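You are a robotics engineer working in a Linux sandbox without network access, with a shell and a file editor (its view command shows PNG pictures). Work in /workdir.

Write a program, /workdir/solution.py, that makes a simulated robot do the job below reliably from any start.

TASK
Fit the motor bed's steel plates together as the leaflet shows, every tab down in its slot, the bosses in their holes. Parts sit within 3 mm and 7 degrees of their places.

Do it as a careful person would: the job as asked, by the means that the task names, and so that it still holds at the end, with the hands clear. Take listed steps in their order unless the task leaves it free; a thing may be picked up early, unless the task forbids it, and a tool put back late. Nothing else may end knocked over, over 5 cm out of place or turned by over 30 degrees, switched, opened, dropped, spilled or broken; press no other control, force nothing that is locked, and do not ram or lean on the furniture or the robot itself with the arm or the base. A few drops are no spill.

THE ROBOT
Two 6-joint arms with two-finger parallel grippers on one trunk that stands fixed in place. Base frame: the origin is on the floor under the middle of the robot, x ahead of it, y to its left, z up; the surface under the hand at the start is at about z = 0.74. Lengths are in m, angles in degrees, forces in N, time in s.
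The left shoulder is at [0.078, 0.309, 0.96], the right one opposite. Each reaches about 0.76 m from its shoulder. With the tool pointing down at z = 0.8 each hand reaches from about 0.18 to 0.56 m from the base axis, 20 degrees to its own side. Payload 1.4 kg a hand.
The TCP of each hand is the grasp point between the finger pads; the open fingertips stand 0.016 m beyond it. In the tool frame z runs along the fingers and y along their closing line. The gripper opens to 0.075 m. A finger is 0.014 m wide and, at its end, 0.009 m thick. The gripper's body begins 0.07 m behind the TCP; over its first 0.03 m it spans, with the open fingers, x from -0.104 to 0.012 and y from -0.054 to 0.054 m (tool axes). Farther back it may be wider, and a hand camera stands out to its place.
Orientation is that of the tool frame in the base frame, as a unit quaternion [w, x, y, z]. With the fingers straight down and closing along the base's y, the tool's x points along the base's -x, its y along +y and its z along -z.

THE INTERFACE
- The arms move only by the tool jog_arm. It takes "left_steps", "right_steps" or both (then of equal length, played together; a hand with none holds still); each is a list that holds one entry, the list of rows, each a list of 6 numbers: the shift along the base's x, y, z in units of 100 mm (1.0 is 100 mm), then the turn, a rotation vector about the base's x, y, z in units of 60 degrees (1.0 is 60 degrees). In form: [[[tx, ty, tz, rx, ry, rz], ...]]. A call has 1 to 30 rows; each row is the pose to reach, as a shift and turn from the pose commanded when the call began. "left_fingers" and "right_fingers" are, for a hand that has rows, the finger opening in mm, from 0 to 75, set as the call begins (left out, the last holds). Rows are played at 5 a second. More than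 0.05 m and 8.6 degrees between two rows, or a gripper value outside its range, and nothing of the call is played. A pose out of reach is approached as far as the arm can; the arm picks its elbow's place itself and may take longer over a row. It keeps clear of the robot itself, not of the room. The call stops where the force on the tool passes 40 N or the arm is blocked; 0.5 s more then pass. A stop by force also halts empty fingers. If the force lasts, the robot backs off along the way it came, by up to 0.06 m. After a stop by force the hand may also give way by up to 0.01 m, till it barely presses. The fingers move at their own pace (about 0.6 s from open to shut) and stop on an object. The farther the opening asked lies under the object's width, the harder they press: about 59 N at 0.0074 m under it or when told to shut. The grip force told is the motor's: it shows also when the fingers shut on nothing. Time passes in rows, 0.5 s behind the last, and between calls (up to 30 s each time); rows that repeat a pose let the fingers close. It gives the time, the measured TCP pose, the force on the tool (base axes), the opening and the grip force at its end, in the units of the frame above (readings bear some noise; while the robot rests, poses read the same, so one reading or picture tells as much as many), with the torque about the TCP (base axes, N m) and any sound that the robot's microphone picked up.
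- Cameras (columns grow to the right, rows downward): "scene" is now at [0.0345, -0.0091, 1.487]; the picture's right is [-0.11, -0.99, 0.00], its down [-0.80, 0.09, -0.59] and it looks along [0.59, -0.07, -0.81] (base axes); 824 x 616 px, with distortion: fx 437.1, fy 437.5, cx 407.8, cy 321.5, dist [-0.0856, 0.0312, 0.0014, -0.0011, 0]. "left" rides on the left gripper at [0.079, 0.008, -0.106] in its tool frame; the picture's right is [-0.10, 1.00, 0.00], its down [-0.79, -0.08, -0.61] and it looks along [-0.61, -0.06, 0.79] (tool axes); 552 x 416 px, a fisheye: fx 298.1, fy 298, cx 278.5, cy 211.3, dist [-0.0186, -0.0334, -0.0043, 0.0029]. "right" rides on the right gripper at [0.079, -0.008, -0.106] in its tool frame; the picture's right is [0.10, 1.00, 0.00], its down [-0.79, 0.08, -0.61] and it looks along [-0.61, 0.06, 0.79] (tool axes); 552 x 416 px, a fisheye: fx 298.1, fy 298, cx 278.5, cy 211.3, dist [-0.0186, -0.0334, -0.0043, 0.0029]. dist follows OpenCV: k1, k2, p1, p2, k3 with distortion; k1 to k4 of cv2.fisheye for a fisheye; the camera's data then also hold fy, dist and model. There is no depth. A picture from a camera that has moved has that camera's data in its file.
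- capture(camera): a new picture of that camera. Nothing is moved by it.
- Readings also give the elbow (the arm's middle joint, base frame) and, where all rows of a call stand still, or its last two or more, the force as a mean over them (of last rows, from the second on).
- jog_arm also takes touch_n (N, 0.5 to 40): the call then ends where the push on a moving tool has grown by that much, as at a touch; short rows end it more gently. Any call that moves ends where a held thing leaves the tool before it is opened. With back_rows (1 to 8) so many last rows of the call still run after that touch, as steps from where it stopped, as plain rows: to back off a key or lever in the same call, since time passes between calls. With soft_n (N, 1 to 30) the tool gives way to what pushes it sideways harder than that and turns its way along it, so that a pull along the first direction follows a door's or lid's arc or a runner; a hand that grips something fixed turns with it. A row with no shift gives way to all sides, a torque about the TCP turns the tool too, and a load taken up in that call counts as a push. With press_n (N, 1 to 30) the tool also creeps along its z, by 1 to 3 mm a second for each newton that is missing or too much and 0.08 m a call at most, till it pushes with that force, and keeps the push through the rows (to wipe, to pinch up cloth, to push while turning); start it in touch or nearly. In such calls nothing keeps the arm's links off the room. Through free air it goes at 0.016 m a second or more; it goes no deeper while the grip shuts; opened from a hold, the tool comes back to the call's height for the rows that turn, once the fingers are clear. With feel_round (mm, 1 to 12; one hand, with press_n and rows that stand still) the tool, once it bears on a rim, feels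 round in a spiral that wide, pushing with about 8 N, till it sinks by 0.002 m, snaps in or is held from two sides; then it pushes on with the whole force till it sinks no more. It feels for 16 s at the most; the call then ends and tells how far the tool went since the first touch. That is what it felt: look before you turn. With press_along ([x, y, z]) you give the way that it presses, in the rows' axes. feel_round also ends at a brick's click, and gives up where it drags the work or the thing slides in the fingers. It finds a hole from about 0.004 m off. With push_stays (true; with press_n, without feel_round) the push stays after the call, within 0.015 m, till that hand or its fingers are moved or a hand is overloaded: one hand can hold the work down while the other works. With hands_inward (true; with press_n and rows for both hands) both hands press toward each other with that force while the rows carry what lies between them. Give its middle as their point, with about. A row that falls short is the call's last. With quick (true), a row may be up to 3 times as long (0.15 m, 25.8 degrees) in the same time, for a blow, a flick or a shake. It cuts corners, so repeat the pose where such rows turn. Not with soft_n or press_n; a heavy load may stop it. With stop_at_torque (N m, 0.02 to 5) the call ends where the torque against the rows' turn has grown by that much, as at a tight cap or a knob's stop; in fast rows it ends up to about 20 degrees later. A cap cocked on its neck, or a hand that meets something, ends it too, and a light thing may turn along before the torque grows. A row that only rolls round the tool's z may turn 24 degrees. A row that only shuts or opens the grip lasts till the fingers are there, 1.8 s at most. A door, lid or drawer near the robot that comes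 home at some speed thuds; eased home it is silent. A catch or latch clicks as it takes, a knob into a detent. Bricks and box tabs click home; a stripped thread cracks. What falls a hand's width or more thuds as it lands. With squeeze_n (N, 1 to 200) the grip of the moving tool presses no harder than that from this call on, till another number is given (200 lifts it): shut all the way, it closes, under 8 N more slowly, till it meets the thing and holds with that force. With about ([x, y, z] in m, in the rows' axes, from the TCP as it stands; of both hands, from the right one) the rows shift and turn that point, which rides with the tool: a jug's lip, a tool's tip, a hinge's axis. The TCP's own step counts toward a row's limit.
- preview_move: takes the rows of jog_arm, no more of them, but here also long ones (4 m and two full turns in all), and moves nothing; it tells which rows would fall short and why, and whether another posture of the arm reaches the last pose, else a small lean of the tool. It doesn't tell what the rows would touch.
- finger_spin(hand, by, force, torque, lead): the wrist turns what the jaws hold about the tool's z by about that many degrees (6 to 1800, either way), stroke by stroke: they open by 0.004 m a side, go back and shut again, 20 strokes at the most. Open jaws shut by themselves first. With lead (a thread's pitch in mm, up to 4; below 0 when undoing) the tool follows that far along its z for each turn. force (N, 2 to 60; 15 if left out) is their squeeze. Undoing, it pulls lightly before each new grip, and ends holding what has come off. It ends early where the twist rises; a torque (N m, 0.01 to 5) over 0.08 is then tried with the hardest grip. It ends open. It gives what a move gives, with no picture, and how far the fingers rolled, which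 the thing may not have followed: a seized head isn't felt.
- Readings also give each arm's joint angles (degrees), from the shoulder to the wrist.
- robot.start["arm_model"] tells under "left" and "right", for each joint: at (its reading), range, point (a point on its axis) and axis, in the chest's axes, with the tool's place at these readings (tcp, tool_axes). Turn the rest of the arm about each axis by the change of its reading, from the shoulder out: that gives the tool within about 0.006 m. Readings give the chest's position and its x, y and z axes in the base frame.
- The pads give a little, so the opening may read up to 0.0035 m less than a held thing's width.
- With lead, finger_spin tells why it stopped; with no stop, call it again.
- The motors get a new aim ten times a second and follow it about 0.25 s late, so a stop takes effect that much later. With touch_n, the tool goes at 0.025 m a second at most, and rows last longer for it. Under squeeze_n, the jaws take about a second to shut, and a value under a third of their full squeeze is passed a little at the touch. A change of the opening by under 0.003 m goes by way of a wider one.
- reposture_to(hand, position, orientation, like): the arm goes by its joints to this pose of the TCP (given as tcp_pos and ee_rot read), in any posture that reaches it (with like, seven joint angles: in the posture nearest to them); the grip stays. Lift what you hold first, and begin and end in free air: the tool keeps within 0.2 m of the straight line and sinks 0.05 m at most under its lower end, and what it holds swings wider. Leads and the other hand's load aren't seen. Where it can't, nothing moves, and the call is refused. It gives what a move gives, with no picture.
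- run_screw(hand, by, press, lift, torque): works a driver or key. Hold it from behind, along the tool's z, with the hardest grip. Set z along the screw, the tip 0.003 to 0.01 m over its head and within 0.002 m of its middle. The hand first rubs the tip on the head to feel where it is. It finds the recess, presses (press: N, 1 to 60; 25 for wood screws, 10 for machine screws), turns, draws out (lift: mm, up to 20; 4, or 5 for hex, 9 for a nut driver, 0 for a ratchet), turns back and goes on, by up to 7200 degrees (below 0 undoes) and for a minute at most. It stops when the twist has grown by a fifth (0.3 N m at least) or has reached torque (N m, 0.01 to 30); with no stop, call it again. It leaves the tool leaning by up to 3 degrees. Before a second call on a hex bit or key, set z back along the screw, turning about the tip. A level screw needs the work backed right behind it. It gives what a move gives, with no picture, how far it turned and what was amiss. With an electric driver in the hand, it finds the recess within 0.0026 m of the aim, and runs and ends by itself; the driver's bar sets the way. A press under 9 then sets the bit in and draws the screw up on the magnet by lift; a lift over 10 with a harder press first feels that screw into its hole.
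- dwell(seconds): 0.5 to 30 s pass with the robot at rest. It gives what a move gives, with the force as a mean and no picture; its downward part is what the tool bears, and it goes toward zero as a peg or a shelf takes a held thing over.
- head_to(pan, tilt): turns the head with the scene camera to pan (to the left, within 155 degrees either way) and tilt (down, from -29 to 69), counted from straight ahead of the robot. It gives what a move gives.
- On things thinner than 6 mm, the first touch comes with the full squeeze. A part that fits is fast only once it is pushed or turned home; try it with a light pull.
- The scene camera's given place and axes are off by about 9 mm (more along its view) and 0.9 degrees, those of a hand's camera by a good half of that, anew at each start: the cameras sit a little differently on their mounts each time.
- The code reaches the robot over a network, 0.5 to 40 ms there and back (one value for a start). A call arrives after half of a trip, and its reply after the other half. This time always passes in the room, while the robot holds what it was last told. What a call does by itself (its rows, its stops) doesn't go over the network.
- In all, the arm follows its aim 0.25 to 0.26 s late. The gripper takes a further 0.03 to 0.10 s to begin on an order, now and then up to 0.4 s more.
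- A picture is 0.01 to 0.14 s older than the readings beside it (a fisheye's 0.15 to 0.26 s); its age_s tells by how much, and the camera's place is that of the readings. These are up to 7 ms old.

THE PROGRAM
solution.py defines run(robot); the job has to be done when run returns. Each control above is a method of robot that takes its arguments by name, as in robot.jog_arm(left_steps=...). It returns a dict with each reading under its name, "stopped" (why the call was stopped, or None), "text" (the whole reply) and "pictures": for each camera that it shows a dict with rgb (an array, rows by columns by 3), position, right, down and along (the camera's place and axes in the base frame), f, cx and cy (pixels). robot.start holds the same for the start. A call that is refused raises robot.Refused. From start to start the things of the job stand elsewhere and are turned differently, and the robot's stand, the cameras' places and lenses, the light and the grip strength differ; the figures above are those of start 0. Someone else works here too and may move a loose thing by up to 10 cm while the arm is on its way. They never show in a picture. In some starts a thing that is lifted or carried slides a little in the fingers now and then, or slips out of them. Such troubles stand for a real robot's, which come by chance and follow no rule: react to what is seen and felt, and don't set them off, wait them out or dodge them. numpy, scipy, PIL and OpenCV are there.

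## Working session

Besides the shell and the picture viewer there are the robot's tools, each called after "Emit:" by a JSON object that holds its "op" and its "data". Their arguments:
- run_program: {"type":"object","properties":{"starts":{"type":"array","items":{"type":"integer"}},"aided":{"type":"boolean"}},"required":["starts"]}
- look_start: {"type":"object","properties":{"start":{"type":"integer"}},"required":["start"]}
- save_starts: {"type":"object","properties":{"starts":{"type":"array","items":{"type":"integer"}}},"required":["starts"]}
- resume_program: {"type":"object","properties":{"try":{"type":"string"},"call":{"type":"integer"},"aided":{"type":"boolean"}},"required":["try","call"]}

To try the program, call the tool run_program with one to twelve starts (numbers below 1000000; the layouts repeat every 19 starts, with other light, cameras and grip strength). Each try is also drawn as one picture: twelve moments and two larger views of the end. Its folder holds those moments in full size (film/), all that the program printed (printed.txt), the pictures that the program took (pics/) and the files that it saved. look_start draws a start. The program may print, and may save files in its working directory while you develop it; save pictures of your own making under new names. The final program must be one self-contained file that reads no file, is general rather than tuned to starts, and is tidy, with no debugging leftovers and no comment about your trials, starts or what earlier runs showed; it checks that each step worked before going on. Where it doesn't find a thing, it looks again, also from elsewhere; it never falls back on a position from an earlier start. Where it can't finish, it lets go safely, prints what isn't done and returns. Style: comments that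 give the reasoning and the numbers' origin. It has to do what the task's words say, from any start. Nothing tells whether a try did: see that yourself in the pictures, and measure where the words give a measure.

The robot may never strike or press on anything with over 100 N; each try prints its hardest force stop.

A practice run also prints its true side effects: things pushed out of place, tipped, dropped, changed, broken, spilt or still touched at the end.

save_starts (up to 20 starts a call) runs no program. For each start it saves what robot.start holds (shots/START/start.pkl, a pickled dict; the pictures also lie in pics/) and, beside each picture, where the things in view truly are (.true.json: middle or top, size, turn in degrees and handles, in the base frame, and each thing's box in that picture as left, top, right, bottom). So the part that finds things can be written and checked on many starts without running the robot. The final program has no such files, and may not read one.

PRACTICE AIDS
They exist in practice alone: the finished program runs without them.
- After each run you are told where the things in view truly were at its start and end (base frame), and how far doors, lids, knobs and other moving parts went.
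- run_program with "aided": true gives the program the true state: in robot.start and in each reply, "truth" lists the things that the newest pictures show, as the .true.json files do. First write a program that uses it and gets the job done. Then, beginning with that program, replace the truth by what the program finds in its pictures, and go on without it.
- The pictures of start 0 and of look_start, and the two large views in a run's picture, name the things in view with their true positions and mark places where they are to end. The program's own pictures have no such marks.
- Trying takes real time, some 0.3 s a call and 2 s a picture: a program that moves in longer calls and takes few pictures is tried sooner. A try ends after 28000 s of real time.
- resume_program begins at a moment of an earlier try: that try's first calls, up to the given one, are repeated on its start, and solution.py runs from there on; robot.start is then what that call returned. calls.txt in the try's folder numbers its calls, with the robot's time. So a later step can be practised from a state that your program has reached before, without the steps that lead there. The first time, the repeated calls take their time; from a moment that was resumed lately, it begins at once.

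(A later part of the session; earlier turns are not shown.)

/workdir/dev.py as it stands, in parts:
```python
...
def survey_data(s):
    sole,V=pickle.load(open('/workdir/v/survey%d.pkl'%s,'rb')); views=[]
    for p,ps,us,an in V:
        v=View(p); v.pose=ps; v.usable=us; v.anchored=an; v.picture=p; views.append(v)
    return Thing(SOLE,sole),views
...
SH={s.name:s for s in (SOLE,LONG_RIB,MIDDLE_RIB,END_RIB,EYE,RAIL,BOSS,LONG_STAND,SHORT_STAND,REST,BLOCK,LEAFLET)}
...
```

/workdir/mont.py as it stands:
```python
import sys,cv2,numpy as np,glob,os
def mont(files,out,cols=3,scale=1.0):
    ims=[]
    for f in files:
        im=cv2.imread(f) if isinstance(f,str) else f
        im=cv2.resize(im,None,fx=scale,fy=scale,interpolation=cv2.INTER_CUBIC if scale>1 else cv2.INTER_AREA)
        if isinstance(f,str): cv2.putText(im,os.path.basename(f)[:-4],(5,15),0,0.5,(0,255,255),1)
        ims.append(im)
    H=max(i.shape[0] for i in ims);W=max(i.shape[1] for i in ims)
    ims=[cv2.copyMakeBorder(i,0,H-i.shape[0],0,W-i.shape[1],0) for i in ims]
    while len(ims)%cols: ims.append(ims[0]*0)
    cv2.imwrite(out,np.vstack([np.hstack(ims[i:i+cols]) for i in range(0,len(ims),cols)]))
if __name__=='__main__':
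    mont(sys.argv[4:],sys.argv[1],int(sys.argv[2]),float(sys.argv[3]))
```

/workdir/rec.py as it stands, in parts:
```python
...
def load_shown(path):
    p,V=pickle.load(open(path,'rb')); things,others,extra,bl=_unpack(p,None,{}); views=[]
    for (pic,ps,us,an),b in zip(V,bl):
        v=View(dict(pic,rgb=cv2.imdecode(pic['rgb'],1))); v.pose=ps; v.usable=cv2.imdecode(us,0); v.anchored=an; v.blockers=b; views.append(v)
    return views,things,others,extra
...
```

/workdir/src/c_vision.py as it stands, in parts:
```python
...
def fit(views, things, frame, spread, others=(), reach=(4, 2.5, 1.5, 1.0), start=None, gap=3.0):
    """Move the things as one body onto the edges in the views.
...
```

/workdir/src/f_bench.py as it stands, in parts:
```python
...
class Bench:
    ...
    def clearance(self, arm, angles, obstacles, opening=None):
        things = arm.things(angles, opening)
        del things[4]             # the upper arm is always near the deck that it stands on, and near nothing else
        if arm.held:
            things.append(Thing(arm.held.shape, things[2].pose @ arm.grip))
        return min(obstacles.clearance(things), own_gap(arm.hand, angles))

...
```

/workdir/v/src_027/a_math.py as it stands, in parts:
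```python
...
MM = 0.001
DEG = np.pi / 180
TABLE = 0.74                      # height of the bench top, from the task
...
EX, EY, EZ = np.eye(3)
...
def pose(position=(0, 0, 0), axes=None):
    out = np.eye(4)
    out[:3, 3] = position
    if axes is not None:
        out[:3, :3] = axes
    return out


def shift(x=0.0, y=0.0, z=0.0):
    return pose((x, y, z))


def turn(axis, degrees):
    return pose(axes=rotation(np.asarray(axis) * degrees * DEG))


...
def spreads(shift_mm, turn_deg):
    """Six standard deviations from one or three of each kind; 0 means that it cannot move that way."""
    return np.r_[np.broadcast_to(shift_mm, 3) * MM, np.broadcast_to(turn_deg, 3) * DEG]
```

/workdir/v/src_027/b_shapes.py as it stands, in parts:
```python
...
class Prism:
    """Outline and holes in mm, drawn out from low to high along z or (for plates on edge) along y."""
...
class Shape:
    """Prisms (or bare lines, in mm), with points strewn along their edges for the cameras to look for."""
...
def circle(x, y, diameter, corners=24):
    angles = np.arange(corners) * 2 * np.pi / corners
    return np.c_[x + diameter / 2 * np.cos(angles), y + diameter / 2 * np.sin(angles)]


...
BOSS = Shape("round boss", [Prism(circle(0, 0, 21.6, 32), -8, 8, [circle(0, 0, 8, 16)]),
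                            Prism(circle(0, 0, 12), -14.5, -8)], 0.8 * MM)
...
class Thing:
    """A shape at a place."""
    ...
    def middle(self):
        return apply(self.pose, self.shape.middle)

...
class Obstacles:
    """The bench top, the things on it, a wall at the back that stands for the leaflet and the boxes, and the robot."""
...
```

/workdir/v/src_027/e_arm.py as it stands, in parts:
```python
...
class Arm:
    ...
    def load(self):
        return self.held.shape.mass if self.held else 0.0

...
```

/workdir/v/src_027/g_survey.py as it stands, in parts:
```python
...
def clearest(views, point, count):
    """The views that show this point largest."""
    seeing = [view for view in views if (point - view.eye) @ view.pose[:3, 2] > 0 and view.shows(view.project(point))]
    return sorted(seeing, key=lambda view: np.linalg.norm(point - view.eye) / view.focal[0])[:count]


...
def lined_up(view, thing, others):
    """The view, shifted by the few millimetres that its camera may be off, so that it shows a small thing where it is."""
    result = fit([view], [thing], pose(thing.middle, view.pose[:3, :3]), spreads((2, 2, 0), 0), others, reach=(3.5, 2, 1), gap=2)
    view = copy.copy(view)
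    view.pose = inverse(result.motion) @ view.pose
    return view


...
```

```bash
cd /workdir && cat src/e_arm.py dev.py rec.py e7.py e10.py t71.py t72.py
```

```text
# --------------------------------------------------------------------------------------
# Driving an arm. All moves are planned in joint angles and sent as rows of poses.
# --------------------------------------------------------------------------------------

class Trouble(Exception):
    """A step went wrong in a way that a fresh look and another try may mend."""


class Lost(Trouble):
    """A thing is not where it was believed to be. Its pose is the best guess of where to look for it."""

    def __init__(self, thing, how="is not where it was"):
        super().__init__(f"the {thing.shape.name} {how}")
        self.thing = thing


class Link:
    """The robot, with its newest readings."""

    def __init__(self, robot):
        self.robot, self.reading = robot, robot.start

    def call(self, control, **arguments):
        try:
            self.reading = getattr(self.robot, control)(**arguments)
        except self.robot.Refused as refusal:
            raise Trouble(f"{control} was refused: {refusal}") from None
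        return self.reading

    def picture(self, camera):
        return self.robot.capture(camera=camera)["pictures"][camera]


class Arm:
    STIFFNESS = np.array([80.0, 80.0, 80.0, 12.0, 10.0, 10.0])         # N m per rad, from the sag under a known load
    FRICTION = np.array([0.25, 0.75, 0.55, 0.4, 0.38, 0.4]) * DEG      # by this much a joint trails its command

    def __init__(self, link, hand):
        self.link, self.hand = link, hand
        self.calibration = Calibration(hand)
        self.friction = self.FRICTION.copy()
        self.trim = np.zeros(6)       # what the command needs on top of friction and load, learnt as it goes
        self.side = np.zeros(6)       # the way each joint last moved
        self.drift = np.zeros(6)      # what the newest picture showed beyond the calibration
        self.held, self.grip = None, None     # the part in the hand, and its pose in the tool's frame
        self.newest_view = None
        self.aim = self.goal = self.angles
        self.aim_known = False

    @property
    def angles(self):
        """The joints as read, in this program's counting. They are told to 0.1 degrees only, the TCP's place more finely."""
        reading, mirror = self.link.reading, 1 if self.hand == "left" else -1
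        q = np.array(reading[self.hand + "_joint angles"])[[0, 1, 3, 4, 5, 6]] - [0, 0, 90, 90, 90, 0]
        axes = forward(self.hand, q * [-mirror, 1, 1, 1, mirror, mirror] * DEG)[0][:3, :3]
        return backward(self.hand, pose(reading[self.hand + "_tcp_pos"],
                                        orthonormal(axes + 2 * from_quaternion(reading[self.hand + "_ee_rot"]))))

    @property
    def opening(self):
        return self.link.reading[self.hand + "_gripper_width"]

    @property
    def load(self):
        return self.held.shape.mass if self.held else 0.0

    def tool_at(self, angles):
        return moved(self.calibration.tool(angles, self.side, self.load)[0], self.drift)

    @property
    def tool(self):
        return self.tool_at(self.angles)

    def rough_angles(self, tool):
        """Good to half a degree, and quick."""
        return backward(self.hand, self.calibration.unshift @ tool) - self.calibration.values[6:12]

    def angles_for(self, tool):
        """The readings at which the tool truly is at this pose."""
        angles = self.rough_angles(tool)
        for _ in range(3):
            angles = backward(self.hand, moved(forward(self.hand, angles)[0], difference(tool, self.tool_at(angles))))
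        return angles

    def things(self, angles=None, opening=None):
        """The hand and the arm as shapes."""
        tool, places = self.calibration.tool(self.angles if angles is None else angles, self.side, self.load)
        return hand_things(moved(tool, self.drift), self.opening if opening is None else opening) + limb_things(places)

    def _play(self, aims, **options):
        """Send commanded angles, one row each."""
        while len(aims):
            origin = forward(self.hand, self.aim)[0]
            rows = np.array([difference(forward(self.hand, aim)[0], origin) for aim in aims[:30]])
            rows = rows[:max(1, np.sum(np.cumsum(np.linalg.norm(rows[:, 3:], axis=1) > 100 * DEG) == 0))]
            steps = {self.hand + "_steps": [(rows / np.repeat([0.1, 60 * DEG], 3)).tolist()]}
            reply = self.link.call("jog_arm", **steps, **options)
            self.aim, aims = aims[len(rows) - 1], aims[len(rows):]
            if reply["stopped"] or "short by" in reply["text"]:
                self.aim = self.goal = self.angles
                self.aim_known = False
                self.check_hold()
                raise Trouble(f"the {self.hand} arm: {reply['stopped'] or 'the pose is out of reach'}")
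            self.check_hold()

    def check_hold(self):
        if self.held and (self.opening < 2 * MM or "left the tool" in (self.link.reading.get("stopped") or "")):
            thing, self.held = self.held, None
            thing.pose = self.tool @ self.grip
            self.goal = self.angles
            raise Lost(thing, "slipped out of the fingers")

    def renew_aim(self):
        """After a stop the commanded pose is known only roughly; a move to where the arm is sets it anew."""
        here = forward(self.hand, self.angles)[0]
        try:
            self.link.call("reposture_to", hand=self.hand, position=here[:3, 3].tolist(),
                           orientation=to_quaternion(here[:3, :3]), like=list(self.link.reading[self.hand + "_joint angles"]))
        except Trouble:
            return
        self.aim, self.goal, self.aim_known = backward(self.hand, here), self.angles, True

    def follow(self, path, push=None, bear=1.0, fingers=None, shake=None):
        """Go through these readings, one row each.

        The joints are soft, so the command leads each by its friction, and by the bend that the load (`bear` of it)
        and the wanted `push` (force and the point where it acts, one pair a row) will cause. With `shake` (one number
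        a row, in units of the friction) the command goes to and fro instead, so that the joints cannot stick.
        """
        aims, last = [], self.aim
        for row, angles in enumerate(path):
            self.side = np.clip(self.side + (angles - self.goal) / (0.06 * DEG), -1, 1) * (shake is None)
            lead = self.side * self.friction if shake is None else (-1) ** row * shake[row] * self.FRICTION * [1, 1, -1, 1, 1, 1]
            self.goal = angles
            tool, _, slopes = forward(self.hand, angles)
            forces = [] if push is None else [(push[row][0], apply(tool, push[row][1]))]
            if self.held:
                forces.append((EZ * 9.81 * self.load * bear, apply(tool @ self.grip, self.held.shape.middle)))
            wrench = sum((np.r_[force, cross(at - tool[:3, 3], force)] for force, at in forces), np.zeros(6))
            aim = angles + lead + self.trim + slopes.T @ wrench / self.STIFFNESS
            aim = np.clip(aim, LOWEST + np.array([1, 1, 4, 1, 1, 1]) * DEG, HIGHEST - DEG / 2)
            aims += self.between(last, aim, 45 * MM, 7.5)
            last = aim
        self._play(aims, **({} if fingers is None else {self.hand + "_fingers": float(fingers / MM)}))

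    def between(self, start, end, step, degrees, ease=False):
        """Angles from start to end, so close that the tool moves `step` and turns `degrees` at most."""
        poses = [forward(self.hand, start + (end - start) * t)[0] for t in np.linspace(0, 1, 5)]
        pace = 4 * max(np.linalg.norm(difference(a, b).reshape(2, 3), axis=1) @ np.diag([1 / step, 1 / (degrees * DEG)]) @ axis
                       for a, b in zip(poses, poses[1:]) for axis in np.eye(2))
        count = int(pace * (1.35 if ease else 1.05)) + (2 if ease else 1)
        t = np.arange(1, count + 1) / count
        if ease:                  # gentle at both ends, so that nothing held is shaken
            t = t - 0.55 * np.sin(2 * np.pi * t) / (2 * np.pi)
        return [start + (end - start) * share for share in t]

    def glide(self, end, step):
        """Straight to this pose of the tool, by `step` and 4 degrees a row at most."""
        start = self.tool_at(self.goal)
        change = difference(end, start)
        count = 1 + int(max(np.linalg.norm(change[:3]) / step, np.linalg.norm(change[3:]) / (4 * DEG)))
        self.follow([self.angles_for(moved(start, change * (i + 1) / count)) for i in range(count)])

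    def learn_lag(self, rate):
        """In free air, whatever the joints still miss goes into the next commands."""
        miss = np.clip(self.goal - self.angles, -1.5 * DEG, 1.5 * DEG)
        self.trim = self.trim + rate * miss
        self.friction = np.clip(self.friction + 0.12 * miss * self.side, 0.5 * self.FRICTION, 1.8 * self.FRICTION)

    def steady(self, tool, within, size=2.2):
        """Come to rest at this pose in free air. A shake that dies away leaves each joint within about 0.06 degrees."""
        goal = self.angles_for(tool)
        self.follow(self.between(self.goal, goal, 8 * MM, 2.5))
        for _ in range(4):
            self.side = np.zeros(6)
            goal = self.angles_for(tool)
            self.follow([goal] * 18, shake=np.r_[np.linspace(size, 0.8, 16), 0, 0])
            self.trim = self.trim + 0.7 * np.clip(goal - self.angles, -DEG, DEG)
            miss = difference(self.tool, tool)
            if np.linalg.norm(miss[:3]) + 0.05 * np.linalg.norm(miss[3:]) < within:
                break
import glob,json,pickle,os,time,sys
for f in sorted(glob.glob(os.environ.get('SRC','/workdir/src')+'/*.py')): exec(compile(open(f).read(),f,'exec'))
from mont import mont
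exec(open("/workdir/rec.py").read())
np.set_printoptions(precision=2,suppress=True,linewidth=200)
def loadview(path):
    d=json.load(open(path+'.json')); d['rgb']=cv2.imread(path+'.png')[...,::-1].copy(); return View(d)
def overlay(view,things,others=(),scale=2,crop=None,color=(0,255,0),gap=2.0,im=None):
    if im is None: im=cv2.resize(view.rgb[...,::-1],None,fx=scale,fy=scale,interpolation=cv2.INTER_CUBIC)
    if things:
      e=Edges(view,things,others,gap)
      if len(e):
        _,px,n=e.draw(np.eye(4)); w,c=e.look(px,n,2); m=(c*np.exp(-0.5*(w/0.8)**2)).max(1)
        for p,g in zip(px,m):
            cv2.circle(im,tuple(int(round(v*8)) for v in ((p+0.5)*scale-0.5)),5,color if g>0.3 else (0,0,255),-1,cv2.LINE_AA,3)
    if crop is not None: im=im[crop[1]*scale:crop[3]*scale,crop[0]*scale:crop[2]*scale]
    return im
def measure_old(pairs,face,sym=(1,1,1),reach=3,minn=3):
    acc={}
    for v,t,others in pairs:
        e=Edges(v,[t],others,1.0); P,px,n=e.draw(np.eye(4)); w,c=e.look(px,n,reach)
        sc=c*np.exp(-0.5*(w/reach)**2); k=sc.argmax(1); r=w[np.arange(len(k)),k]; ok=sc.max(1)>0.4
        S=t.shape
        for i in np.flatnonzero(ok):
            j=e.index[i]
            if abs(S.first[j]@face)<0.99: continue
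            if S.first[j]@t.pose[:3,:3].T@(v.eye-P[i])<0: continue
            o=t.pose[:3,:3]@S.second[j]; g=(v.project(P[i]+1e-5*o)-px[i])@n[i]/1e-5
            if abs(g)<700: continue
            mid=S.points[S.edge==S.edge[j]].mean(0)*1000; nn=S.second[j].copy()
            for a in range(3):
                if sym[a] and mid[a]<-1e-6: mid[a]*=-1; nn[a]*=-1
            mid=mid-np.array(face)*(mid@face)
            acc.setdefault((tuple(np.round(mid,1)+0),tuple(np.round(nn,1)+0)),[]).append(r[i]/g*1000)
    for k in sorted(acc):
        if len(acc[k])>=minn: print('  ',[float(x) for x in k[0]],[float(x) for x in k[1]],'%.2f'%np.median(acc[k]),len(acc[k]))
def lock(path,things,others=(),sp=(8,4)):
    v=loadview(path); best=None
    for a in (0,1):
        f=fit([v],things,v.pose,spreads(*sp),others,reach=(16,12,8,5,3,2,1.2,1.0,1.0)[a*2:])
        if best is None or f.evidence>best.evidence: best=f
    f=best; v.pose=inverse(f.motion)@v.pose; print(path[-9:],f.six[:3]*1000,f.six[3:]/DEG,round(f.support,2),f.count); return v

def lock2(path,things,others=(),wide=0.036):
    v=loadview(path); e=Edges(v,things,others)
    mid=e.points.mean(0); ax=unit(mid-v.eye)
    off=grid(0.002,wide,wide)@v.pose[:3,:2].T
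    hits=scan(e,[about(mid,turn(EZ,a))@pose(ax*d) for a in(-6,-3,0,3,6) for d in(-0.01,0,0.01)],off,2.0)
    fs=[fit([v],things,v.pose,spreads(15,5),others,reach=(6,4,2.5,1.5,1,1),start=to_six(inverse(v.pose)@m@v.pose)) for sc,m in hits]
    f=max(fs,key=lambda f:f.evidence); v.pose=inverse(f.motion)@v.pose; print(path[-9:],f.six[:3]*1000,f.six[3:]/DEG,round(f.support,2),f.count); return v
def refit_old(V,t,sp,others=(),reach=(6,4,2.5,1.5,1,1)):
    f=fit(V,[t],t.pose,spreads(*sp),others,reach=reach); t.pose=f.motion@t.pose; print(t.shape.name,t.pose[:3,3]*1000,heading(t.pose[:3,0]),round(f.support,2),f.count); return f

class Replay:
    class Refused(Exception): pass
    class End(BaseException): pass
    def __init__(s,d,stop=None):
        s.d=d; s.log=pickle.load(open(d+'/log.pkl','rb')); s.n=0; s.stop=stop
        s.files=dict(zip([i for i,l in enumerate(s.log) if l[0]=='capture'],sorted((f for f in glob.glob(d+'/pics/*.png') if '/000_' not in f),key=lambda f:int(os.path.basename(f).split('_')[0])))); s.start=s._fill(0)
    def _fill(s,n):
        r=dict(s.log[n][2]); r['pictures']={k:dict(p,rgb=cv2.imread(s.files[n] if n else '%s/pics/000_%s.png'%(s.d,k))[...,::-1].copy()) for k,p in r.get('pictures',{}).items()}; return r
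    def __getattr__(s,name):
        def f(**kw):
            s.n+=1
            if s.n>=len(s.log) or s.n==s.stop: raise s.End()
            if s.log[s.n][0]!=name: print('replay diverged at',s.n,name,s.log[s.n][0]); raise s.End()
            if 'refused' in s.log[s.n][2]: raise s.Refused()
            return s._fill(s.n)
        return f
def truth(s):
    T=[]
    for f in glob.glob(f'/workdir/shots/{s%19}/pics/*.true.json'):
        for t in json.load(open(f))["things"]:
            if not any(t['name']==u['name'] and np.allclose(t['centre'],u['centre'],atol=0.003) for u in T): T.append(t)
    return T
def survey_data(s):
    sole,V=pickle.load(open('/workdir/v/survey%d.pkl'%s,'rb')); views=[]
    for p,ps,us,an in V:
        v=View(p); v.pose=ps; v.usable=us; v.anchored=an; v.picture=p; views.append(v)
    return Thing(SOLE,sole),views
def truth_in(s,sole):
    T=truth(s); c=[t for t in T if t['name']=='sole plate'][0]['centre']
    X=sole.pose@turn(EZ,0 if sole.pose[0,0]>0 else 180)@inverse(pose((c[0],c[1],0.748)))
    for t in T: t['p']=apply(X,np.array(t['centre']))
    return T
SH={s.name:s for s in (SOLE,LONG_RIB,MIDDLE_RIB,END_RIB,EYE,RAIL,BOSS,LONG_STAND,SHORT_STAND,REST,BLOCK,LEAFLET)}
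def known_data(s): return [Thing(SH[n],p) for n,p in pickle.load(open('/workdir/v/known%d.pkl'%s,'rb'))]
def crop_at(v,things,others,scale=3,half=(110,80),at=None):
    c=v.project(np.mean([t.middle for t in things],0) if at is None else at).round().astype(int)
    c=np.clip(c,half,v.size-np.array(half))
    return overlay(v,things,others,scale=scale,crop=(c[0]-half[0],c[1]-half[1],c[0]+half[0],c[1]+half[1]))
def fake_bench(s):
    class R: start=pickle.load(open('/workdir/shots/%d/start.pkl'%s,'rb'))
    K=[Thing(SH[n],p) for n,p in pickle.load(open('/workdir/v/all%d.pkl'%s,'rb'))]
    rr=Replay('/workdir/runs/01%d_start%d'%(s>9,s)); b=Bench(rr)
    for arm in b.arms.values(): b.park(arm)
    b.find_sole()
    for h in HANDS: b.calibrate(b.arms[h])
    b.sole=K[0]; b.loose=[t for t in K if t.shape in PLATES+(RAIL,BOSS)]; b.fixtures=[t for t in K[1:] if t not in b.loose]; b.floor=TABLE; b.wall=[t for t in K if t.shape is LEAFLET][0].pose[0,3]+0.04
    return b
_fb=fake_bench
def fake_bench(s):
    f='/workdir/v/cal%d.pkl'%s
    if not os.path.exists(f):
        b=_fb(s); pickle.dump([(a.calibration.values,a.calibration.mount,a.goal) for a in b.arms.values()],open(f,'wb')); return b
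    class R: start=pickle.load(open('/workdir/shots/%d/start.pkl'%s,'rb'))
    b=Bench(R); K=[Thing(SH[n],p) for n,p in pickle.load(open('/workdir/v/all%d.pkl'%s,'rb'))]
    for a,(v,m,g) in zip(b.arms.values(),pickle.load(open(f,'rb'))): a.calibration.values=v; a.calibration.mount=m; a.goal=g; a.calibration.unshift=inverse(about(SHOULDER[a.hand],from_six(v[:6])))
    b.sole=K[0]; b.loose=[t for t in K if t.shape in PLATES+(RAIL,BOSS)]; b.fixtures=[t for t in K[1:] if t not in b.loose]; b.floor=TABLE; b.wall=[t for t in K if t.shape is LEAFLET][0].pose[0,3]+0.04
    return b
def replay_from(run,n,stop=None,cp=None):
    """bench restored at checkpoint n of a run, with a robot that replays from there"""
    rr=Replay('/workdir/runs/'+run,stop); base=int(open('/workdir/runs/%s/base.txt'%run).read().split()[1]) if os.path.exists('/workdir/runs/%s/base.txt'%run) else 0
    at=[int(l.split()[0]) for l in open('/workdir/runs/%s/trace.txt'%run) if ' checkpoint %d '%n in l]
    rr.n=(at[-1] if at else n)-base; k=rr.n
    while rr.log[k][0]=='capture': k-=1
    rr.start=dict(rr.log[k][2])
    return restore(cp or '/workdir/runs/%s/cp%d.pkl'%(run,n),rr)
def save_case(path,bench,views,extra=None):
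    pickle.dump([_pack([bench,[v.blockers for v in views],extra],{}),[(dict(v.picture,rgb=cv2.imencode('.png',v.rgb)[1]),v.pose,cv2.imencode('.png',v.usable)[1],v.anchored) for v in views]],open(path,'wb'))
def load_case(path):
    p,V=pickle.load(open(path,'rb'))
    class R: start=pickle.load(open('/workdir/shots/0/start.pkl','rb'))
    b,bl,extra=_unpack(p,Link(R),{}); views=[]
    for o,fresh in [(t,Thing(t.shape,t.pose)) for t in b.things+b.missing]+[(a,Arm(b.link,a.hand)) for a in b.arms.values()]+[(b,Bench(R))]:
        for k,v in fresh.__dict__.items(): o.__dict__.setdefault(k,v)
    for (pic,ps,us,an),k in zip(V,bl):
        v=View(dict(pic,rgb=cv2.imdecode(pic['rgb'],1))); v.picture=dict(pic,rgb=v.rgb); v.pose=ps; v.usable=cv2.imdecode(us,0); v.anchored=an; v.blockers=k; views.append(v)
    return b,views,extra
# dev only: records every reply (without pixels) so that a run can be replayed offline
import pickle,time,traceback,os
class Recorder:
    def __init__(s,robot):
        s._r=robot; s.start=robot.start; s.Refused=robot.Refused; s.log=[('start',{},s._strip(robot.start))]
    def _strip(s,r):
        r=dict(r); r['pictures']={k:{a:b for a,b in p.items() if a!='rgb'} for k,p in r.get('pictures',{}).items()}; return r
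    def __getattr__(s,name):
        def f(**kw):
            try: r=getattr(s._r,name)(**kw)
            except s.Refused as e: s.log.append((name,kw,{'refused':str(e)})); raise
            s.log.append((name,kw,s._strip(r))); return r
        return f
    def save(s): pickle.dump(s.log,open('log.pkl','wb'))
UNITS=np.r_[[1000]*3,[1/DEG]*3]
np.set_printoptions(precision=2,suppress=True,linewidth=200)
_T={'r':None,'f':None,'t0':time.time()}
def _fmt(w):
    if isinstance(w,(float,np.floating)): return '%.2f'%w
    if isinstance(w,np.ndarray): return '['+' '.join('%.2f'%x if np.abs(w).max()>0.9 or w.size!=3 else '%.3f'%x for x in w.ravel())+']'
    if isinstance(w,(tuple,list)): return '('+' '.join(map(_fmt,w))+')'
    return str(w)
def trace(*w):
    line=' '.join(map(_fmt,w))
    if _T['r'] is None: print(line); return
    if _T['f'] is None: _T['f']=open('trace.txt','w')
    _T['f'].write('%d %s\n'%(len(_T['r'].log)-1+_T.get('base',0),line)); _T['f'].flush()
def _overlay(view,things,others,scale=2):
    im=cv2.resize(view.rgb[...,::-1],None,fx=scale,fy=scale,interpolation=cv2.INTER_CUBIC); e=Edges(view,things,others,3.0)
    if len(e):
        _,px,n=e.draw(np.eye(4)); w,c=e.look(px,n,2); m=(c*np.exp(-0.5*(w/0.8)**2)).max(1)
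        for p,g in zip(px,m): cv2.circle(im,tuple(int(round(v*8)) for v in ((p+0.5)*scale-0.5)),6,(0,255,0) if g>0.3 else (0,0,255),-1,cv2.LINE_AA,3)
    return im
def show(name,views,things,others,extra=None):
    if _T['r'] is None: return
    memo={}; pickle.dump([_pack([things,others,extra,[v.blockers for v in views]],memo),[(dict(v.picture,rgb=cv2.imencode('.png',v.rgb)[1]),v.pose,cv2.imencode('.png',v.usable)[1],v.anchored) for v in views]],open('s%04d_%s.pkl'%(len(_T['r'].log)-1,name),'wb'))
    ims=[]
    for v in views:
        im=_overlay(v,things,others); c=np.clip(v.project(things[0].middle).round().astype(int),(180,150),v.size-np.array([180,150]))*2
        ims.append(im[c[1]-300:c[1]+300,c[0]-360:c[0]+360])
    cv2.imwrite('s%04d_%s.jpg'%(len(_T['r'].log)-1,name),np.hstack(ims),[1,88])
def _shapes():
    d={s.name:s for s in (SOLE,LONG_RIB,MIDDLE_RIB,END_RIB,EYE,RAIL,BOSS,LONG_STAND,SHORT_STAND,REST,BLOCK,LEAFLET,DECK,PALM,CAMERA)}
    d.update({'finger':FINGERS[1],'finger-':FINGERS[-1],'arm':LIMBS[3],'arm1':LIMBS[1],'arm2':LIMBS[2]}); return d
def _pack(o,memo):
    if id(o) in memo: return ('ref',memo[id(o)])
    if isinstance(o,Shape): return ('shape',[k for k,v in _shapes().items() if v is o][0])
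    if isinstance(o,Link): return ('link',)
    if isinstance(o,(Bench,Arm,Thing,View,Calibration)):
        memo[id(o)]=n=len(memo); d=dict(o.__dict__)
        if isinstance(o,View): d={k:d[k] for k in ('focal','centre','dist','fisheye','pose','size','usable')}
        return ('obj',n,type(o).__name__,{k:_pack(v,memo) for k,v in d.items()})
    if isinstance(o,dict): return ('dict',[(_pack(k,memo),_pack(v,memo)) for k,v in o.items()])
    if isinstance(o,(list,tuple,set)): return (type(o).__name__,[_pack(v,memo) for v in o])
    return ('val',o)
def _unpack(p,link,memo):
    k=p[0]
    if k=='ref': return memo[p[1]]
    if k=='shape': return _shapes()[p[1]]
    if k=='link': return link
    if k=='obj':
        o=memo[p[1]]=object.__new__(globals()[p[2]]); o.__dict__.update({a:_unpack(v,link,memo) for a,v in p[3].items()}); return o
    if k=='dict': return {_unpack(a,link,memo):_unpack(v,link,memo) for a,v in p[1]}
    if k in('list','tuple','set'): return {'list':list,'tuple':tuple,'set':set}[k](_unpack(v,link,memo) for v in p[1])
    return p[1]
def checkpoint(bench):
    if _T['r'] is None: return
    _T['r'].save()
    if os.path.exists('/workdir/v/stop') or time.time()-_T['t0']>float(open('/workdir/v/limit').read()): raise KeyboardInterrupt
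    n=len(_T['r'].log)-1
    while _T['r'].log[n][0]=='capture': n-=1
    n+=_T.get('base',0); trace('checkpoint',n,'t',bench.link.reading['time'],'wall',int(time.time()-_T['t0']),'cpu',int(time.process_time()),'MB',__import__('resource').getrusage(0).ru_maxrss//1000); pickle.dump(_pack(bench,{}),open('cp%d.pkl'%n,'wb'))
def restore(path,robot):
    b=_unpack(pickle.load(open(path,'rb')),Link(robot),{}); b.fixtures=[t for t in b.fixtures if t.shape is not DECK]
    for o,fresh in [(t,Thing(t.shape,t.pose)) for t in b.things+b.missing]+[(a,Arm(b.link,a.hand)) for a in b.arms.values()]+[(b,Bench(robot))]:
        for k,v in fresh.__dict__.items(): o.__dict__.setdefault(k,v)
    return b
def load_shown(path):
    p,V=pickle.load(open(path,'rb')); things,others,extra,bl=_unpack(p,None,{}); views=[]
    for (pic,ps,us,an),b in zip(V,bl):
        v=View(dict(pic,rgb=cv2.imdecode(pic['rgb'],1))); v.pose=ps; v.usable=cv2.imdecode(us,0); v.anchored=an; v.blockers=b; views.append(v)
    return views,things,others,extra
def peek(arm,goal):
    b=_T.get('peek')
    if b is None: return
    drift,cal=arm.drift,arm.calibration; learn=cal.learn; cal.learn=lambda *a:None
    views=[b.look(h) for h in (arm.hand,other(arm.hand))]; del cal.learn
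    tool=arm.tool; seen=to_six(inverse(goal)@tool@arm.grip)*UNITS
    r=refit(views,arm.held,b.things,spreads((2,0.7,2),(1.0,2,0.5)),frame=tool)
    trace('     peek by camera',seen,'in hand',r.six*UNITS,r.support); show('peek',views,[arm.held,b.sole]+b.fitted,b.things,(tool@arm.grip,tool)); arm.drift=drift
def run(robot):
    cv2.setNumThreads(1)
    robot=Recorder(robot); _T['r']=robot
    try:
        if robot.start['time']>1:
            path,n=open('/workdir/v/resume.txt').read().split(); _T['base']=int(n); open('base.txt','w').write(path+' '+n); b=restore('/workdir/runs/%s/cp%s.pkl'%(path,n),robot)
        else:
            b=Bench(robot); survey(b)
        if os.path.exists('/workdir/v/peek'): _T['peek']=b
        do_job(b); any(attempt(b,clear_hands) for _ in range(4)); trace('END',len(open_places(b)),'open')
    except BaseException:
        trace(traceback.format_exc()); print(traceback.format_exc(limit=-1,chain=False)[-300:])
    finally: robot.save()
def run(robot):
    cv2.setNumThreads(1)
    robot=Recorder(robot); _T['r']=robot
    try:
        path,n=open('/workdir/v/resume.txt').read().split()[:2]; _T['base']=int(n); open('base.txt','w').write(path+' '+n); b=restore('/workdir/runs/%s/cp%s.pkl'%(path,n),robot)
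        want=len(open_places(b))-int((open('/workdir/v/resume.txt').read().split()+[1])[2]); bad=0
        while len(open_places(b))>want and bad<6:
            checkpoint(b); bad+=not attempt(b,next_step)
        checkpoint(b); trace('END',len(open_places(b)),'open')
    except BaseException:
        trace(traceback.format_exc()); print(traceback.format_exc(limit=-1,chain=False)[-300:])
    finally: robot.save()
exec(open('/workdir/dev.py').read())
def report(V,th,known):
    m=settle(V,th,known); W=clearest(V,th.middle,5); out=[]
    for v in W:
        r=fit([v],[th],th.pose,spreads(0.01,0.01),known,reach=(1,)); out.append('%d/%d:%.2f'%(r.count,len(Edges(views[V.index(v)],[th],known)),r.support))
    return '%s %.2f ov%d cl%.1f %s'%(th.middle.round(3),m,th.overlaps(known),Obstacles(known).clearance([th])*1000,' '.join(out))
ims=[]
for c,shape,hide in (('027_72_364',EYE,0),('027_72_364',LONG_RIB,0),('027_73_68',LONG_RIB,1),('027_73_68',EYE,1),('025_67_90',EYE,1),('027_81_390',END_RIB,1),('027_77_297',LONG_RIB,1)):
    b,views,_=load_case('v/cases/%s.pkl'%c); t=b.missing[0]; region=around_spot(b,t.middle[:2],0.26); known=b.things
    if t.shape is not BOSS:
        V=[unexplained(v,known) for v in views]; th=Thing(t.shape,EdgeVolume(V,region).find(t.shape,1)[0]); settle(V,th,known); known=known+[th]
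    k=sorted((k for k in b.things if k.shape is shape),key=lambda k:np.linalg.norm(k.middle-t.middle))[0]
    if hide: known=[o for o in known if o is not k]
    V=[unexplained(v,known) for v in views]; print(c,shape.name)
    if hide: print('  true',report(V,Thing(shape,k.pose),known))
    R=[Thing(shape,p) for p in EdgeVolume(V,region).find(shape,6)]
    R=sorted(R,key=lambda th:-settle(V,Thing(shape,th.pose),known))
    print('  best',report(V,R[0],known))
    ims.append(np.hstack([crop_at(v,[R[0]],known,2,(70,45)) for v in (clearest(views,R[0].middle,3)*3)[:3]]))
cv2.imwrite('v/m.jpg',np.vstack(ims[:4]))
exec(open('/workdir/dev.py').read())
b=replay_from('027_start72',522); t=b.missing.pop(); b.loose.append(t); print(t.middle.round(3),t.pose[2,:3],t.moves,t.balks)
picks=any_picks(b,t,around(b,t)); print(len(picks),[(p.arm.hand,round(p.cost,1),(to_six(inverse(pose(axes=DOWN))@p.grip.tool)*UNITS).round(0).tolist()) for p in picks[:6]])
print(Obstacles([o for o in b.things if o is not t],floor=0).clearance([t]))
t0=time.process_time(); print(plan_laying(b,picks,place_for(b,t)) if picks else None,time.process_time()-t0)
```

```bash
cd /workdir && grep -n "def free_spots" -A 46 src/h_plan.py; cat t65.py; cat t73.py; cat t68.py
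```

```text
276:def free_spots(bench, thing):
277-    """For each way that the part may rest, the poses where there is room for it and the fingers, the handiest first."""
278-    shape = thing.shape
279-    if shape in PLATES:
280-        return [free_grooves(bench, thing)]
281-
282-    def spots(pitch, swings):
283-        rated = sorted((cost + abs(swing) / 1500, x, y, yaw + swing) for cost, x, y, yaw in open_spots(bench) for swing in swings)
284-        return with_room(bench, thing, (shift(x, y) @ resting(shape, 0, pitch, 0, [yaw])[0] for _, x, y, yaw in rated), 26 * MM)
285-    return [spots(0, (0, -30, 30, -60, 60, 90))] if shape is RAIL else [spots(0, [0]), spots(-90, range(-150, 181, 30))]
286-
287-
288-def plan_laying(bench, picks, place):
289-    """The best of the picks for laying the part where it can be taken for its place; failing that, anywhere."""
290-    thing, fallback = picks[0].thing, None
291-    obstacles = around(bench, thing)
292-    for spots in free_spots(bench, thing):
293-        tries = 0
294-        for spot in itertools.islice(spots, 40 if thing.shape is BOSS else 100):
295-            plan = plan_move(picks, spot, obstacles)
296-            if plan and plan.cost < picks[0].cost + 12:
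297-                onward = plan_fitting(bench, thing, place, plan.goal)
298-                if onward and onward.cost < 12:
299-                    return plan
300-                fallback, tries = fallback or plan, tries + 1
301-                if tries == (30 if lying(Thing(thing.shape, spot)) else 8):
302-                    break
303-    return fallback
304-
305-
306-def plan_parting(bench, arm):
307-    """The last resort for a held part: anywhere in the open, just as it hangs in the hand."""
308-    def lowered(x, y, axes):
309-        tool = pose((x, y, 0), axes)
310-        lowest = min(thing.probes[:, 2].min() for thing in hand_things(tool, WIDE) + [Thing(arm.held.shape, tool @ arm.grip)])
311-        return shift(z=TABLE + 3 * MM - lowest) @ tool @ arm.grip
312-    for room in (50 * MM, 20 * MM):
313-        poses = (lowered(x, y, tool_axes(yaw, pitch)) for _, x, y, yaw in open_spots(bench) for pitch in (0, -25))
314-        plans = (plan_move([as_held(arm)], place, around(bench, arm.held)) for place in with_room(bench, arm.held, poses, room))
315-        plan = next(filter(None, plans), None)
316-        if plan:
317-            return plan
318-    return None
319-
320-
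321-@functools.lru_cache(maxsize=None)
322-def meeting_poses(arm):
# dry runs with one plate fallen at a random point of its way
exec(open('t62.py').read().rsplit("if __na"+"me__",1)[0])
def hand_over(b,offer,plan):
    t=offer.thing; offer.arm.held=None; t.pose=plan.start; plan.arm.held=t; plan.arm.grip=inverse(plan.grip.tool); out.append('PASS'+d(plan))
def search(b): raise Trouble('search')
def drop(b,t,spot,rng):
    """rest the plate flat or leaning at about this spot; None if it does not rest"""
    others=[o for o in b.things if o is not t]; ob=Obstacles(others)
    yaw=rng.uniform(0,360); best=None
    for roll in range(60,121,6):
        for pitch in range(-18,19,6):
            P=resting(t.shape,roll,pitch,0,[yaw])[0]; P=shift(*(spot-apply(P,t.shape.middle)[:2]))@P
            z=0.09
            while z>0:
                c=ob.clearance([Thing(t.shape,shift(z=z)@P)])
                if c<0.6*MM: break
                z-=max(c*0.9,0.5*MM)
            P=shift(z=max(z,0))@P; h=apply(P,t.shape.middle)[2]
            if best is None or h<best[0]: best=(h,P)
    return best[1]
def stage(L,seed,k):
    b,name=combo(L,seed); rng=np.random.default_rng(seed*1000+L*10+k); global out; out=[]; n=0
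    while len(b.fitted)<k or look_ahead(b) and not b.fitted:
        n+=1
        try: next_step(b)
        except Trouble: pass
        if n>30: return
    place=open_places(b)[0]; plan=cheapest(plan_fitting(b,t,place) for t in b.loose if t.shape is place.shape); t=plan.thing
    f=rng.uniform(0,1); spot=t.middle[:2]*(1-f)+place.middle[:2]*f+rng.normal(size=2)*0.025; spot[0]=max(spot[0],b.edge+0.02)
    t.pose=drop(b,t,spot,rng); where=t.middle; tilt=angle_between(np.abs(t.pose[2,1])*EZ+np.hypot(*t.pose[:2,1])*EX,EZ); out=[]; n=0; t0=time.process_time()
    while len(b.fitted)<=k and n<30:
        n+=1
        try: next_step(b)
        except Trouble as e:
            out.append('TROUBLE(%s)'%e); n+=8
    print(name,k,t.shape.name,'f%.2f'%f,where.round(3),'tilt %d'%tilt,'OK' if len(b.fitted)>k else 'FAIL',*out,'%.0fs'%(time.process_time()-t0),flush=True)
if __name__=='__main__':
  if len(sys.argv)==4: stage(*map(int,sys.argv[1:]))
  else:
    for seed in map(int,sys.argv[1].split(',')):
      for L in (8,4,14,6,17):
        for k in range(8): stage(L,seed,k)
exec(open('/workdir/dev.py').read())
ims=[]
for f in ('s0534_found','s0570_found','s0607_held','s0620_fitted'):
    views,things,others,extra=load_shown('runs/027_start72/%s.pkl'%f); t=things[0]
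    row=[crop_at(v,[],others,5,(22,22),at=t.middle) for v in views[:2]]+[crop_at(v,[t],others,5,(22,22)) for v in views[:2]]
    ims.append(np.hstack(row))
cv2.imwrite('v/m.jpg',np.vstack(ims))
# save the first close search after each slip of a run as a case
exec(open('/workdir/dev.py').read())
class Done(BaseException): pass
for run in sys.argv[1:]:
    L=open('/workdir/runs/%s/trace.txt'%run).read().splitlines(); cps=[]; want=False; cp=None
    for l in L:
        if 'slipped out' in l: want=True
        if ' checkpoint ' in l: cp=int(l.split()[2])
        if want and ' review ' in l: cps.append(cp); want=False
    for cp in cps:
        b=replay_from(run,cp); trace=lambda *a:None
        def review(bench,views):
            save_case('v/cases/%s_%d.pkl'%(run.replace('start',''),cp),bench,views); print(run,cp,len(views),[int(v.anchored) for v in views],[(t.shape.name,t.middle.round(3)) for t in bench.missing]); raise Done
        try: attempt(b,next_step)
        except (Done,Replay.End): pass
        except Exception as e: print(run,cp,repr(e))
```

```bash
cd /workdir && python3 t73.py && python3 -c "
import cv2; im=cv2.imread('v/m.jpg'); print(im.shape)"
```

```text
(880, 880, 3)
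```

View /workdir/v/m.jpg

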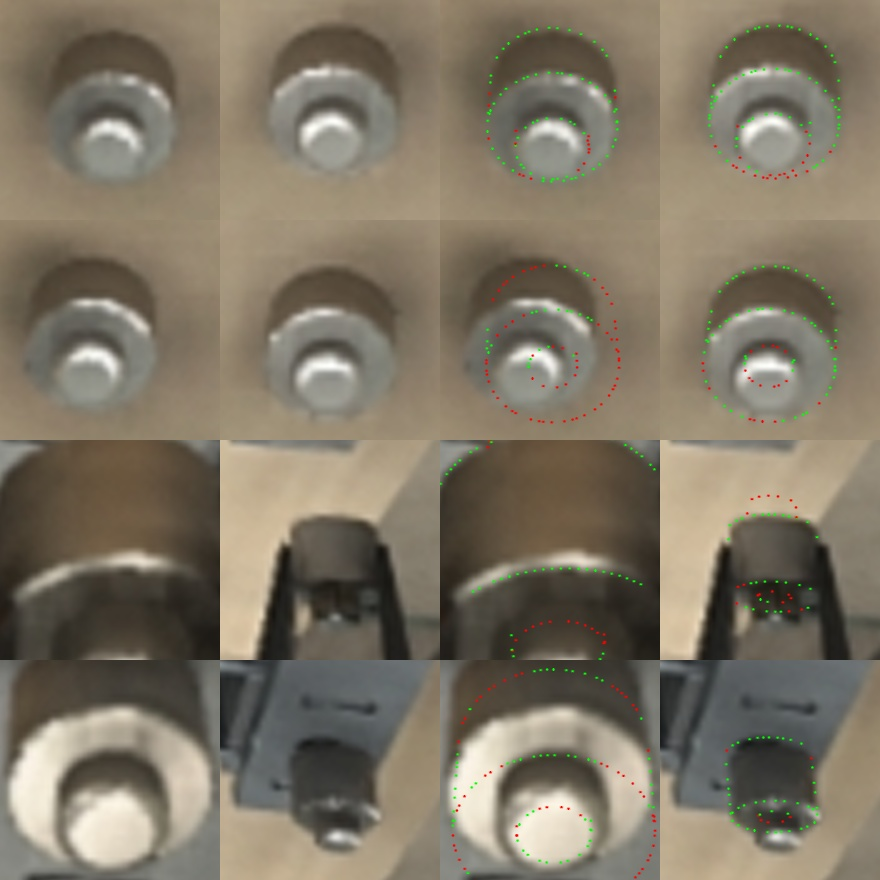

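```bash
cd /workdir && cat t51.py; cat > t74.py <<'EOF'
exec(open('/workdir/dev.py').read())
OLD=BOSS
def model(ch,tip):
    return Shape("round boss", [Prism(circle(0, 0, 21.6, 32), -8, 8, [circle(0, 0, 8, 16)]), Prism(circle(0, 0, 12), -14.5+ch, -8), Prism(circle(0, 0, tip), -14.5, -14.5+ch)], 0.8 * MM)
def groups(views,thing,others):
    spread=spreads(3,(2,2,8))
    def fit_to(views,reach):
        r=fit(views,[thing],pose(thing.middle),spread,others,reach=reach,gap=2); thing.pose=r.motion@thing.pose; return r
    views=clearest(views,thing.middle,5); r=fit_to(views,(5,3.5,2.5,1.5,1))
    if len(views)>1: r=fit_to([lined_up(v,thing,others) for v in views],(2.5,1.5,1))
    P=thing.shape.points[np.concatenate([e.index for e in r.sets])]; inner=np.hypot(P[:,0],P[:,1])<8*MM
    return '%.2f/%.2f(%d,%d)z%.1f'%(r.each[~inner].mean(),r.each[inner].mean() if inner.any() else -1,(~inner).sum(),inner.sum(),Obstacles(others).clearance([thing])/MM)
def flipped(shape,P):
    return Thing(shape,P@turn(EX,180))
NEW=model(1.3,9.4)
for s in (0,3,7,9,10,12,17,18):
    sole,views=survey_data(s); K=[Thing(SH[n],p) for n,p in pickle.load(open('v/all%d.pkl'%s,'rb'))]
    for t in K:
        if t.shape is OLD:
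            o=[k for k in K if k is not t]
            print(s,t.middle.round(2),'tilt %3d'%(np.arccos(t.pose[2,2])/DEG),groups(views,Thing(OLD,t.pose),o),groups(views,Thing(NEW,t.pose),o),'flip',groups(views,flipped(NEW,t.pose@shift(z=-6.5*MM*(t.pose[2,2]>0.9))),o))
for f in ('s0534_found','s0570_found'):
    views,things,others,extra=load_shown('runs/027_start72/%s.pkl'%f); t=things[0]; o=[k for k in others if k is not t]
    P=pose([*t.middle[:2],TABLE+8*MM])@turn(EX,180)
    print(f,t.middle.round(3),groups(views,Thing(OLD,P),o),[groups(views,Thing(model(*c),P),o) for c in ((1.3,9.4),(1,10),(1.5,9),(1,9))],'upright',groups(views,Thing(NEW,pose([*t.middle[:2],TABLE+14.5*MM])),o))
EOF
python3 t74.py
```

```text
from dev import *
import dev
def cases():
    for run,nth,spot,K,region,V in pickle.load(open('v/bosscases.pkl','rb')):
        views=[]
        for pic,ps,us,an,bl in V:
            v=View(dict(pic,rgb=cv2.imdecode(pic['rgb'],1))); v.pose=ps; v.usable=cv2.imdecode(us,0); v.anchored=an; v.blockers=dev._unpack(bl,None,{}); views.append(v)
        yield run+' %d'%nth,[spot],[Thing(SH[n],p) for n,p in K],region,views
def layouts(L):
    for s in L:
        sole,views=survey_data(s); K=[Thing(SH[n],p) for n,p in pickle.load(open('/workdir/v/all%d.pkl'%s,'rb'))]
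        wall=[t for t in K if t.shape is LEAFLET][0].pose[0,3]+0.04
        yield 'L%d'%s,[t['p'][:2] for t in truth_in(s,sole) if t['name']=='round boss'],[t for t in K if t.shape is not BOSS],np.array([(0.16,-0.66),(wall,0.66)]),views
if __name__=="__main__":
 for name,spots,known,region,views in (cases() if sys.argv[1]=='c' else layouts(map(int,sys.argv[1:]))):
    t0=time.time(); T=[];F=[]
    for spot in EdgeMap(views,region,known).spots(10):
        m,t=boss_at(views,spot,known)
        if t is None: continue
        (T if min(np.linalg.norm(t.middle[:2]-np.array(p)) for p in spots)<0.012 else F).append('%.2f/%d'%(m,np.degrees(np.arccos(np.clip(t.pose[2,2],-1,1)))))
    print(name,'true',*T,'| false',*sorted(F)[::-1][:4],'%.0fs'%(time.time()-t0),flush=True)
0 [ 0.5  -0.03  0.76] tilt   1 0.77/0.73(350,97)z-0.2 0.76/0.82(349,95)z-0.2 flip 0.76/0.34(356,234)z6.2
0 [ 0.57 -0.09  0.75] tilt   1 0.67/0.64(318,99)z-0.1 0.67/0.67(327,120)z-0.1 flip 0.55/0.27(294,193)z0.5
0 [ 0.58 -0.22  0.75] tilt   3 0.68/0.59(317,102)z-0.2 0.67/0.67(314,112)z0.1 flip 0.51/0.46(304,201)z-2.3
0 [ 0.41 -0.12  0.76] tilt  90 0.69/0.53(307,113)z-0.7 0.68/0.48(306,160)z-0.6 flip 0.66/0.34(312,174)z-1.0
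3 [ 0.22 -0.07  0.75] tilt   0 0.78/0.86(313,86)z0.1 0.78/0.92(309,83)z-0.0 flip 0.70/0.34(307,209)z2.4
3 [ 0.57 -0.18  0.75] tilt   1 0.72/0.70(209,69)z-0.5 0.71/0.66(204,96)z-0.5 flip 0.61/0.50(174,112)z2.3
3 [ 0.46 -0.11  0.75] tilt  90 0.73/0.66(283,83)z-0.4 0.73/0.67(282,96)z-0.3 flip 0.71/0.37(275,183)z-0.6
3 [ 0.46 -0.02  0.75] tilt   1 0.71/0.72(308,82)z-0.2 0.71/0.78(313,107)z-0.2 flip 0.70/0.35(297,198)z5.4
7 [ 0.37 -0.09  0.75] tilt   0 0.76/0.80(313,92)z-0.3 0.76/0.85(310,88)z-0.3 flip 0.69/0.34(304,219)z3.3
7 [0.55 0.07 0.76] tilt   1 0.66/0.64(339,97)z-0.2 0.67/0.64(340,112)z-0.1 flip 0.65/0.22(319,210)z4.8
7 [ 0.82 -0.23  0.75] tilt   0 0.67/0.73(157,50)z0.3 0.66/0.75(155,76)z0.1 flip 0.67/0.53(144,77)z3.2
7 [0.52 0.19 0.75] tilt  86 0.64/0.54(221,81)z-1.1 0.64/0.51(221,131)z-0.7 flip 0.59/0.35(226,63)z-2.1
9 [0.37 0.14 0.76] tilt   1 0.78/0.84(342,93)z-0.4 0.79/0.87(344,90)z-0.4 flip 0.78/0.28(353,244)z6.2
9 [0.39 0.07 0.76] tilt   0 0.78/0.81(344,97)z-0.2 0.79/0.83(343,104)z-0.2 flip 0.77/0.28(334,260)z6.0
9 [0.31 0.01 0.75] tilt  90 0.65/0.43(246,87)z0.0 0.66/0.54(238,128)z-0.4 flip 0.65/0.12(248,62)z-0.2
9 [ 0.31 -0.12  0.75] tilt  89 0.65/0.47(208,72)z-0.2 0.67/0.50(212,112)z-0.5 flip 0.67/0.24(204,77)z-0.3
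10 [0.35 0.14 0.76] tilt   1 0.82/0.85(342,91)z-0.2 0.83/0.86(350,90)z-0.2 flip 0.81/0.30(349,254)z3.9
10 [ 0.47 -0.11  0.75] tilt   2 0.71/0.63(301,96)z-0.3 0.71/0.66(298,109)z-0.1 flip 0.70/0.48(287,197)z5.8
10 [ 0.59 -0.03  0.75] tilt   2 0.68/0.70(211,68)z-0.2 0.65/0.70(204,94)z-0.1 flip 0.62/0.50(189,98)z2.6
10 [ 0.23 -0.06  0.75] tilt  90 0.67/0.53(202,80)z0.0 0.67/0.57(205,126)z0.1 flip 0.65/0.31(213,87)z-0.2
12 [ 0.32 -0.07  0.76] tilt   0 0.80/0.89(354,93)z-0.3 0.80/0.85(354,111)z-0.3 flip 0.80/0.33(350,257)z5.8
12 [ 0.53 -0.36  0.75] tilt   1 0.76/0.60(176,59)z-0.1 0.75/0.64(177,82)z-0.1 flip 0.77/0.44(157,100)z5.2
12 [ 0.23 -0.19  0.75] tilt  89 0.79/0.41(246,71)z-0.6 0.78/0.44(249,91)z-0.6 flip 0.78/0.55(255,136)z-0.5
12 [ 0.55 -0.3   0.75] tilt   1 0.73/0.67(192,68)z-0.1 0.72/0.73(187,91)z-0.1 flip 0.73/0.54(175,101)z4.3
17 [ 0.57 -0.12  0.76] tilt   1 0.75/0.82(310,82)z-0.4 0.76/0.82(309,100)z-0.3 flip 0.43/0.42(220,232)z-1.7
17 [ 0.61 -0.12  0.75] tilt   2 0.74/0.70(293,90)z-0.2 0.74/0.71(288,91)z-0.1 flip 0.49/0.47(254,184)z-1.9
17 [0.75 0.26 0.75] tilt   1 0.68/0.77(200,66)z-0.1 0.68/0.78(204,93)z-0.2 flip 0.66/0.44(182,111)z5.2
17 [ 0.34 -0.56  0.75] tilt  90 0.59/0.41(52,18)z-0.4 0.53/0.36(54,28)z0.9 flip 0.42/0.26(54,32)z-2.5
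18 [ 0.45 -0.21  0.75] tilt   2 0.73/0.61(265,81)z-0.2 0.70/0.64(259,96)z-0.1 flip 0.69/0.44(247,167)z5.9
18 [ 0.57 -0.1   0.75] tilt   2 0.71/0.67(302,100)z-0.2 0.71/0.68(306,116)z-0.3 flip 0.69/0.30(286,206)z5.5
18 [ 0.46 -0.12  0.76] tilt   2 0.72/0.74(356,94)z-0.4 0.72/0.72(357,115)z-0.4 flip 0.71/0.33(356,260)z5.6
18 [ 0.44 -0.46  0.75] tilt  88 0.61/0.43(62,16)z-3.6 0.61/0.50(64,12)z-3.1 flip 0.62/0.39(62,51)z-2.2
s0534_found [ 0.47 -0.36  0.75] 0.68/0.43(136,51)z-1.7 ['0.70/0.58(138,94)z-2.3', '0.70/0.59(138,95)z-2.1', '0.69/0.45(138,69)z-2.0', '0.69/0.46(138,70)z-1.9'] upright 0.71/0.23(136,34)z-8.0
s0570_found [ 0.47 -0.36  0.75] 0.70/0.43(136,52)z-2.2 ['0.72/0.58(136,94)z-2.8', '0.71/0.60(136,95)z-2.7', '0.70/0.45(136,73)z-2.4', '0.71/0.46(135,72)z-2.4'] upright 0.73/0.28(136,33)z-8.6
```

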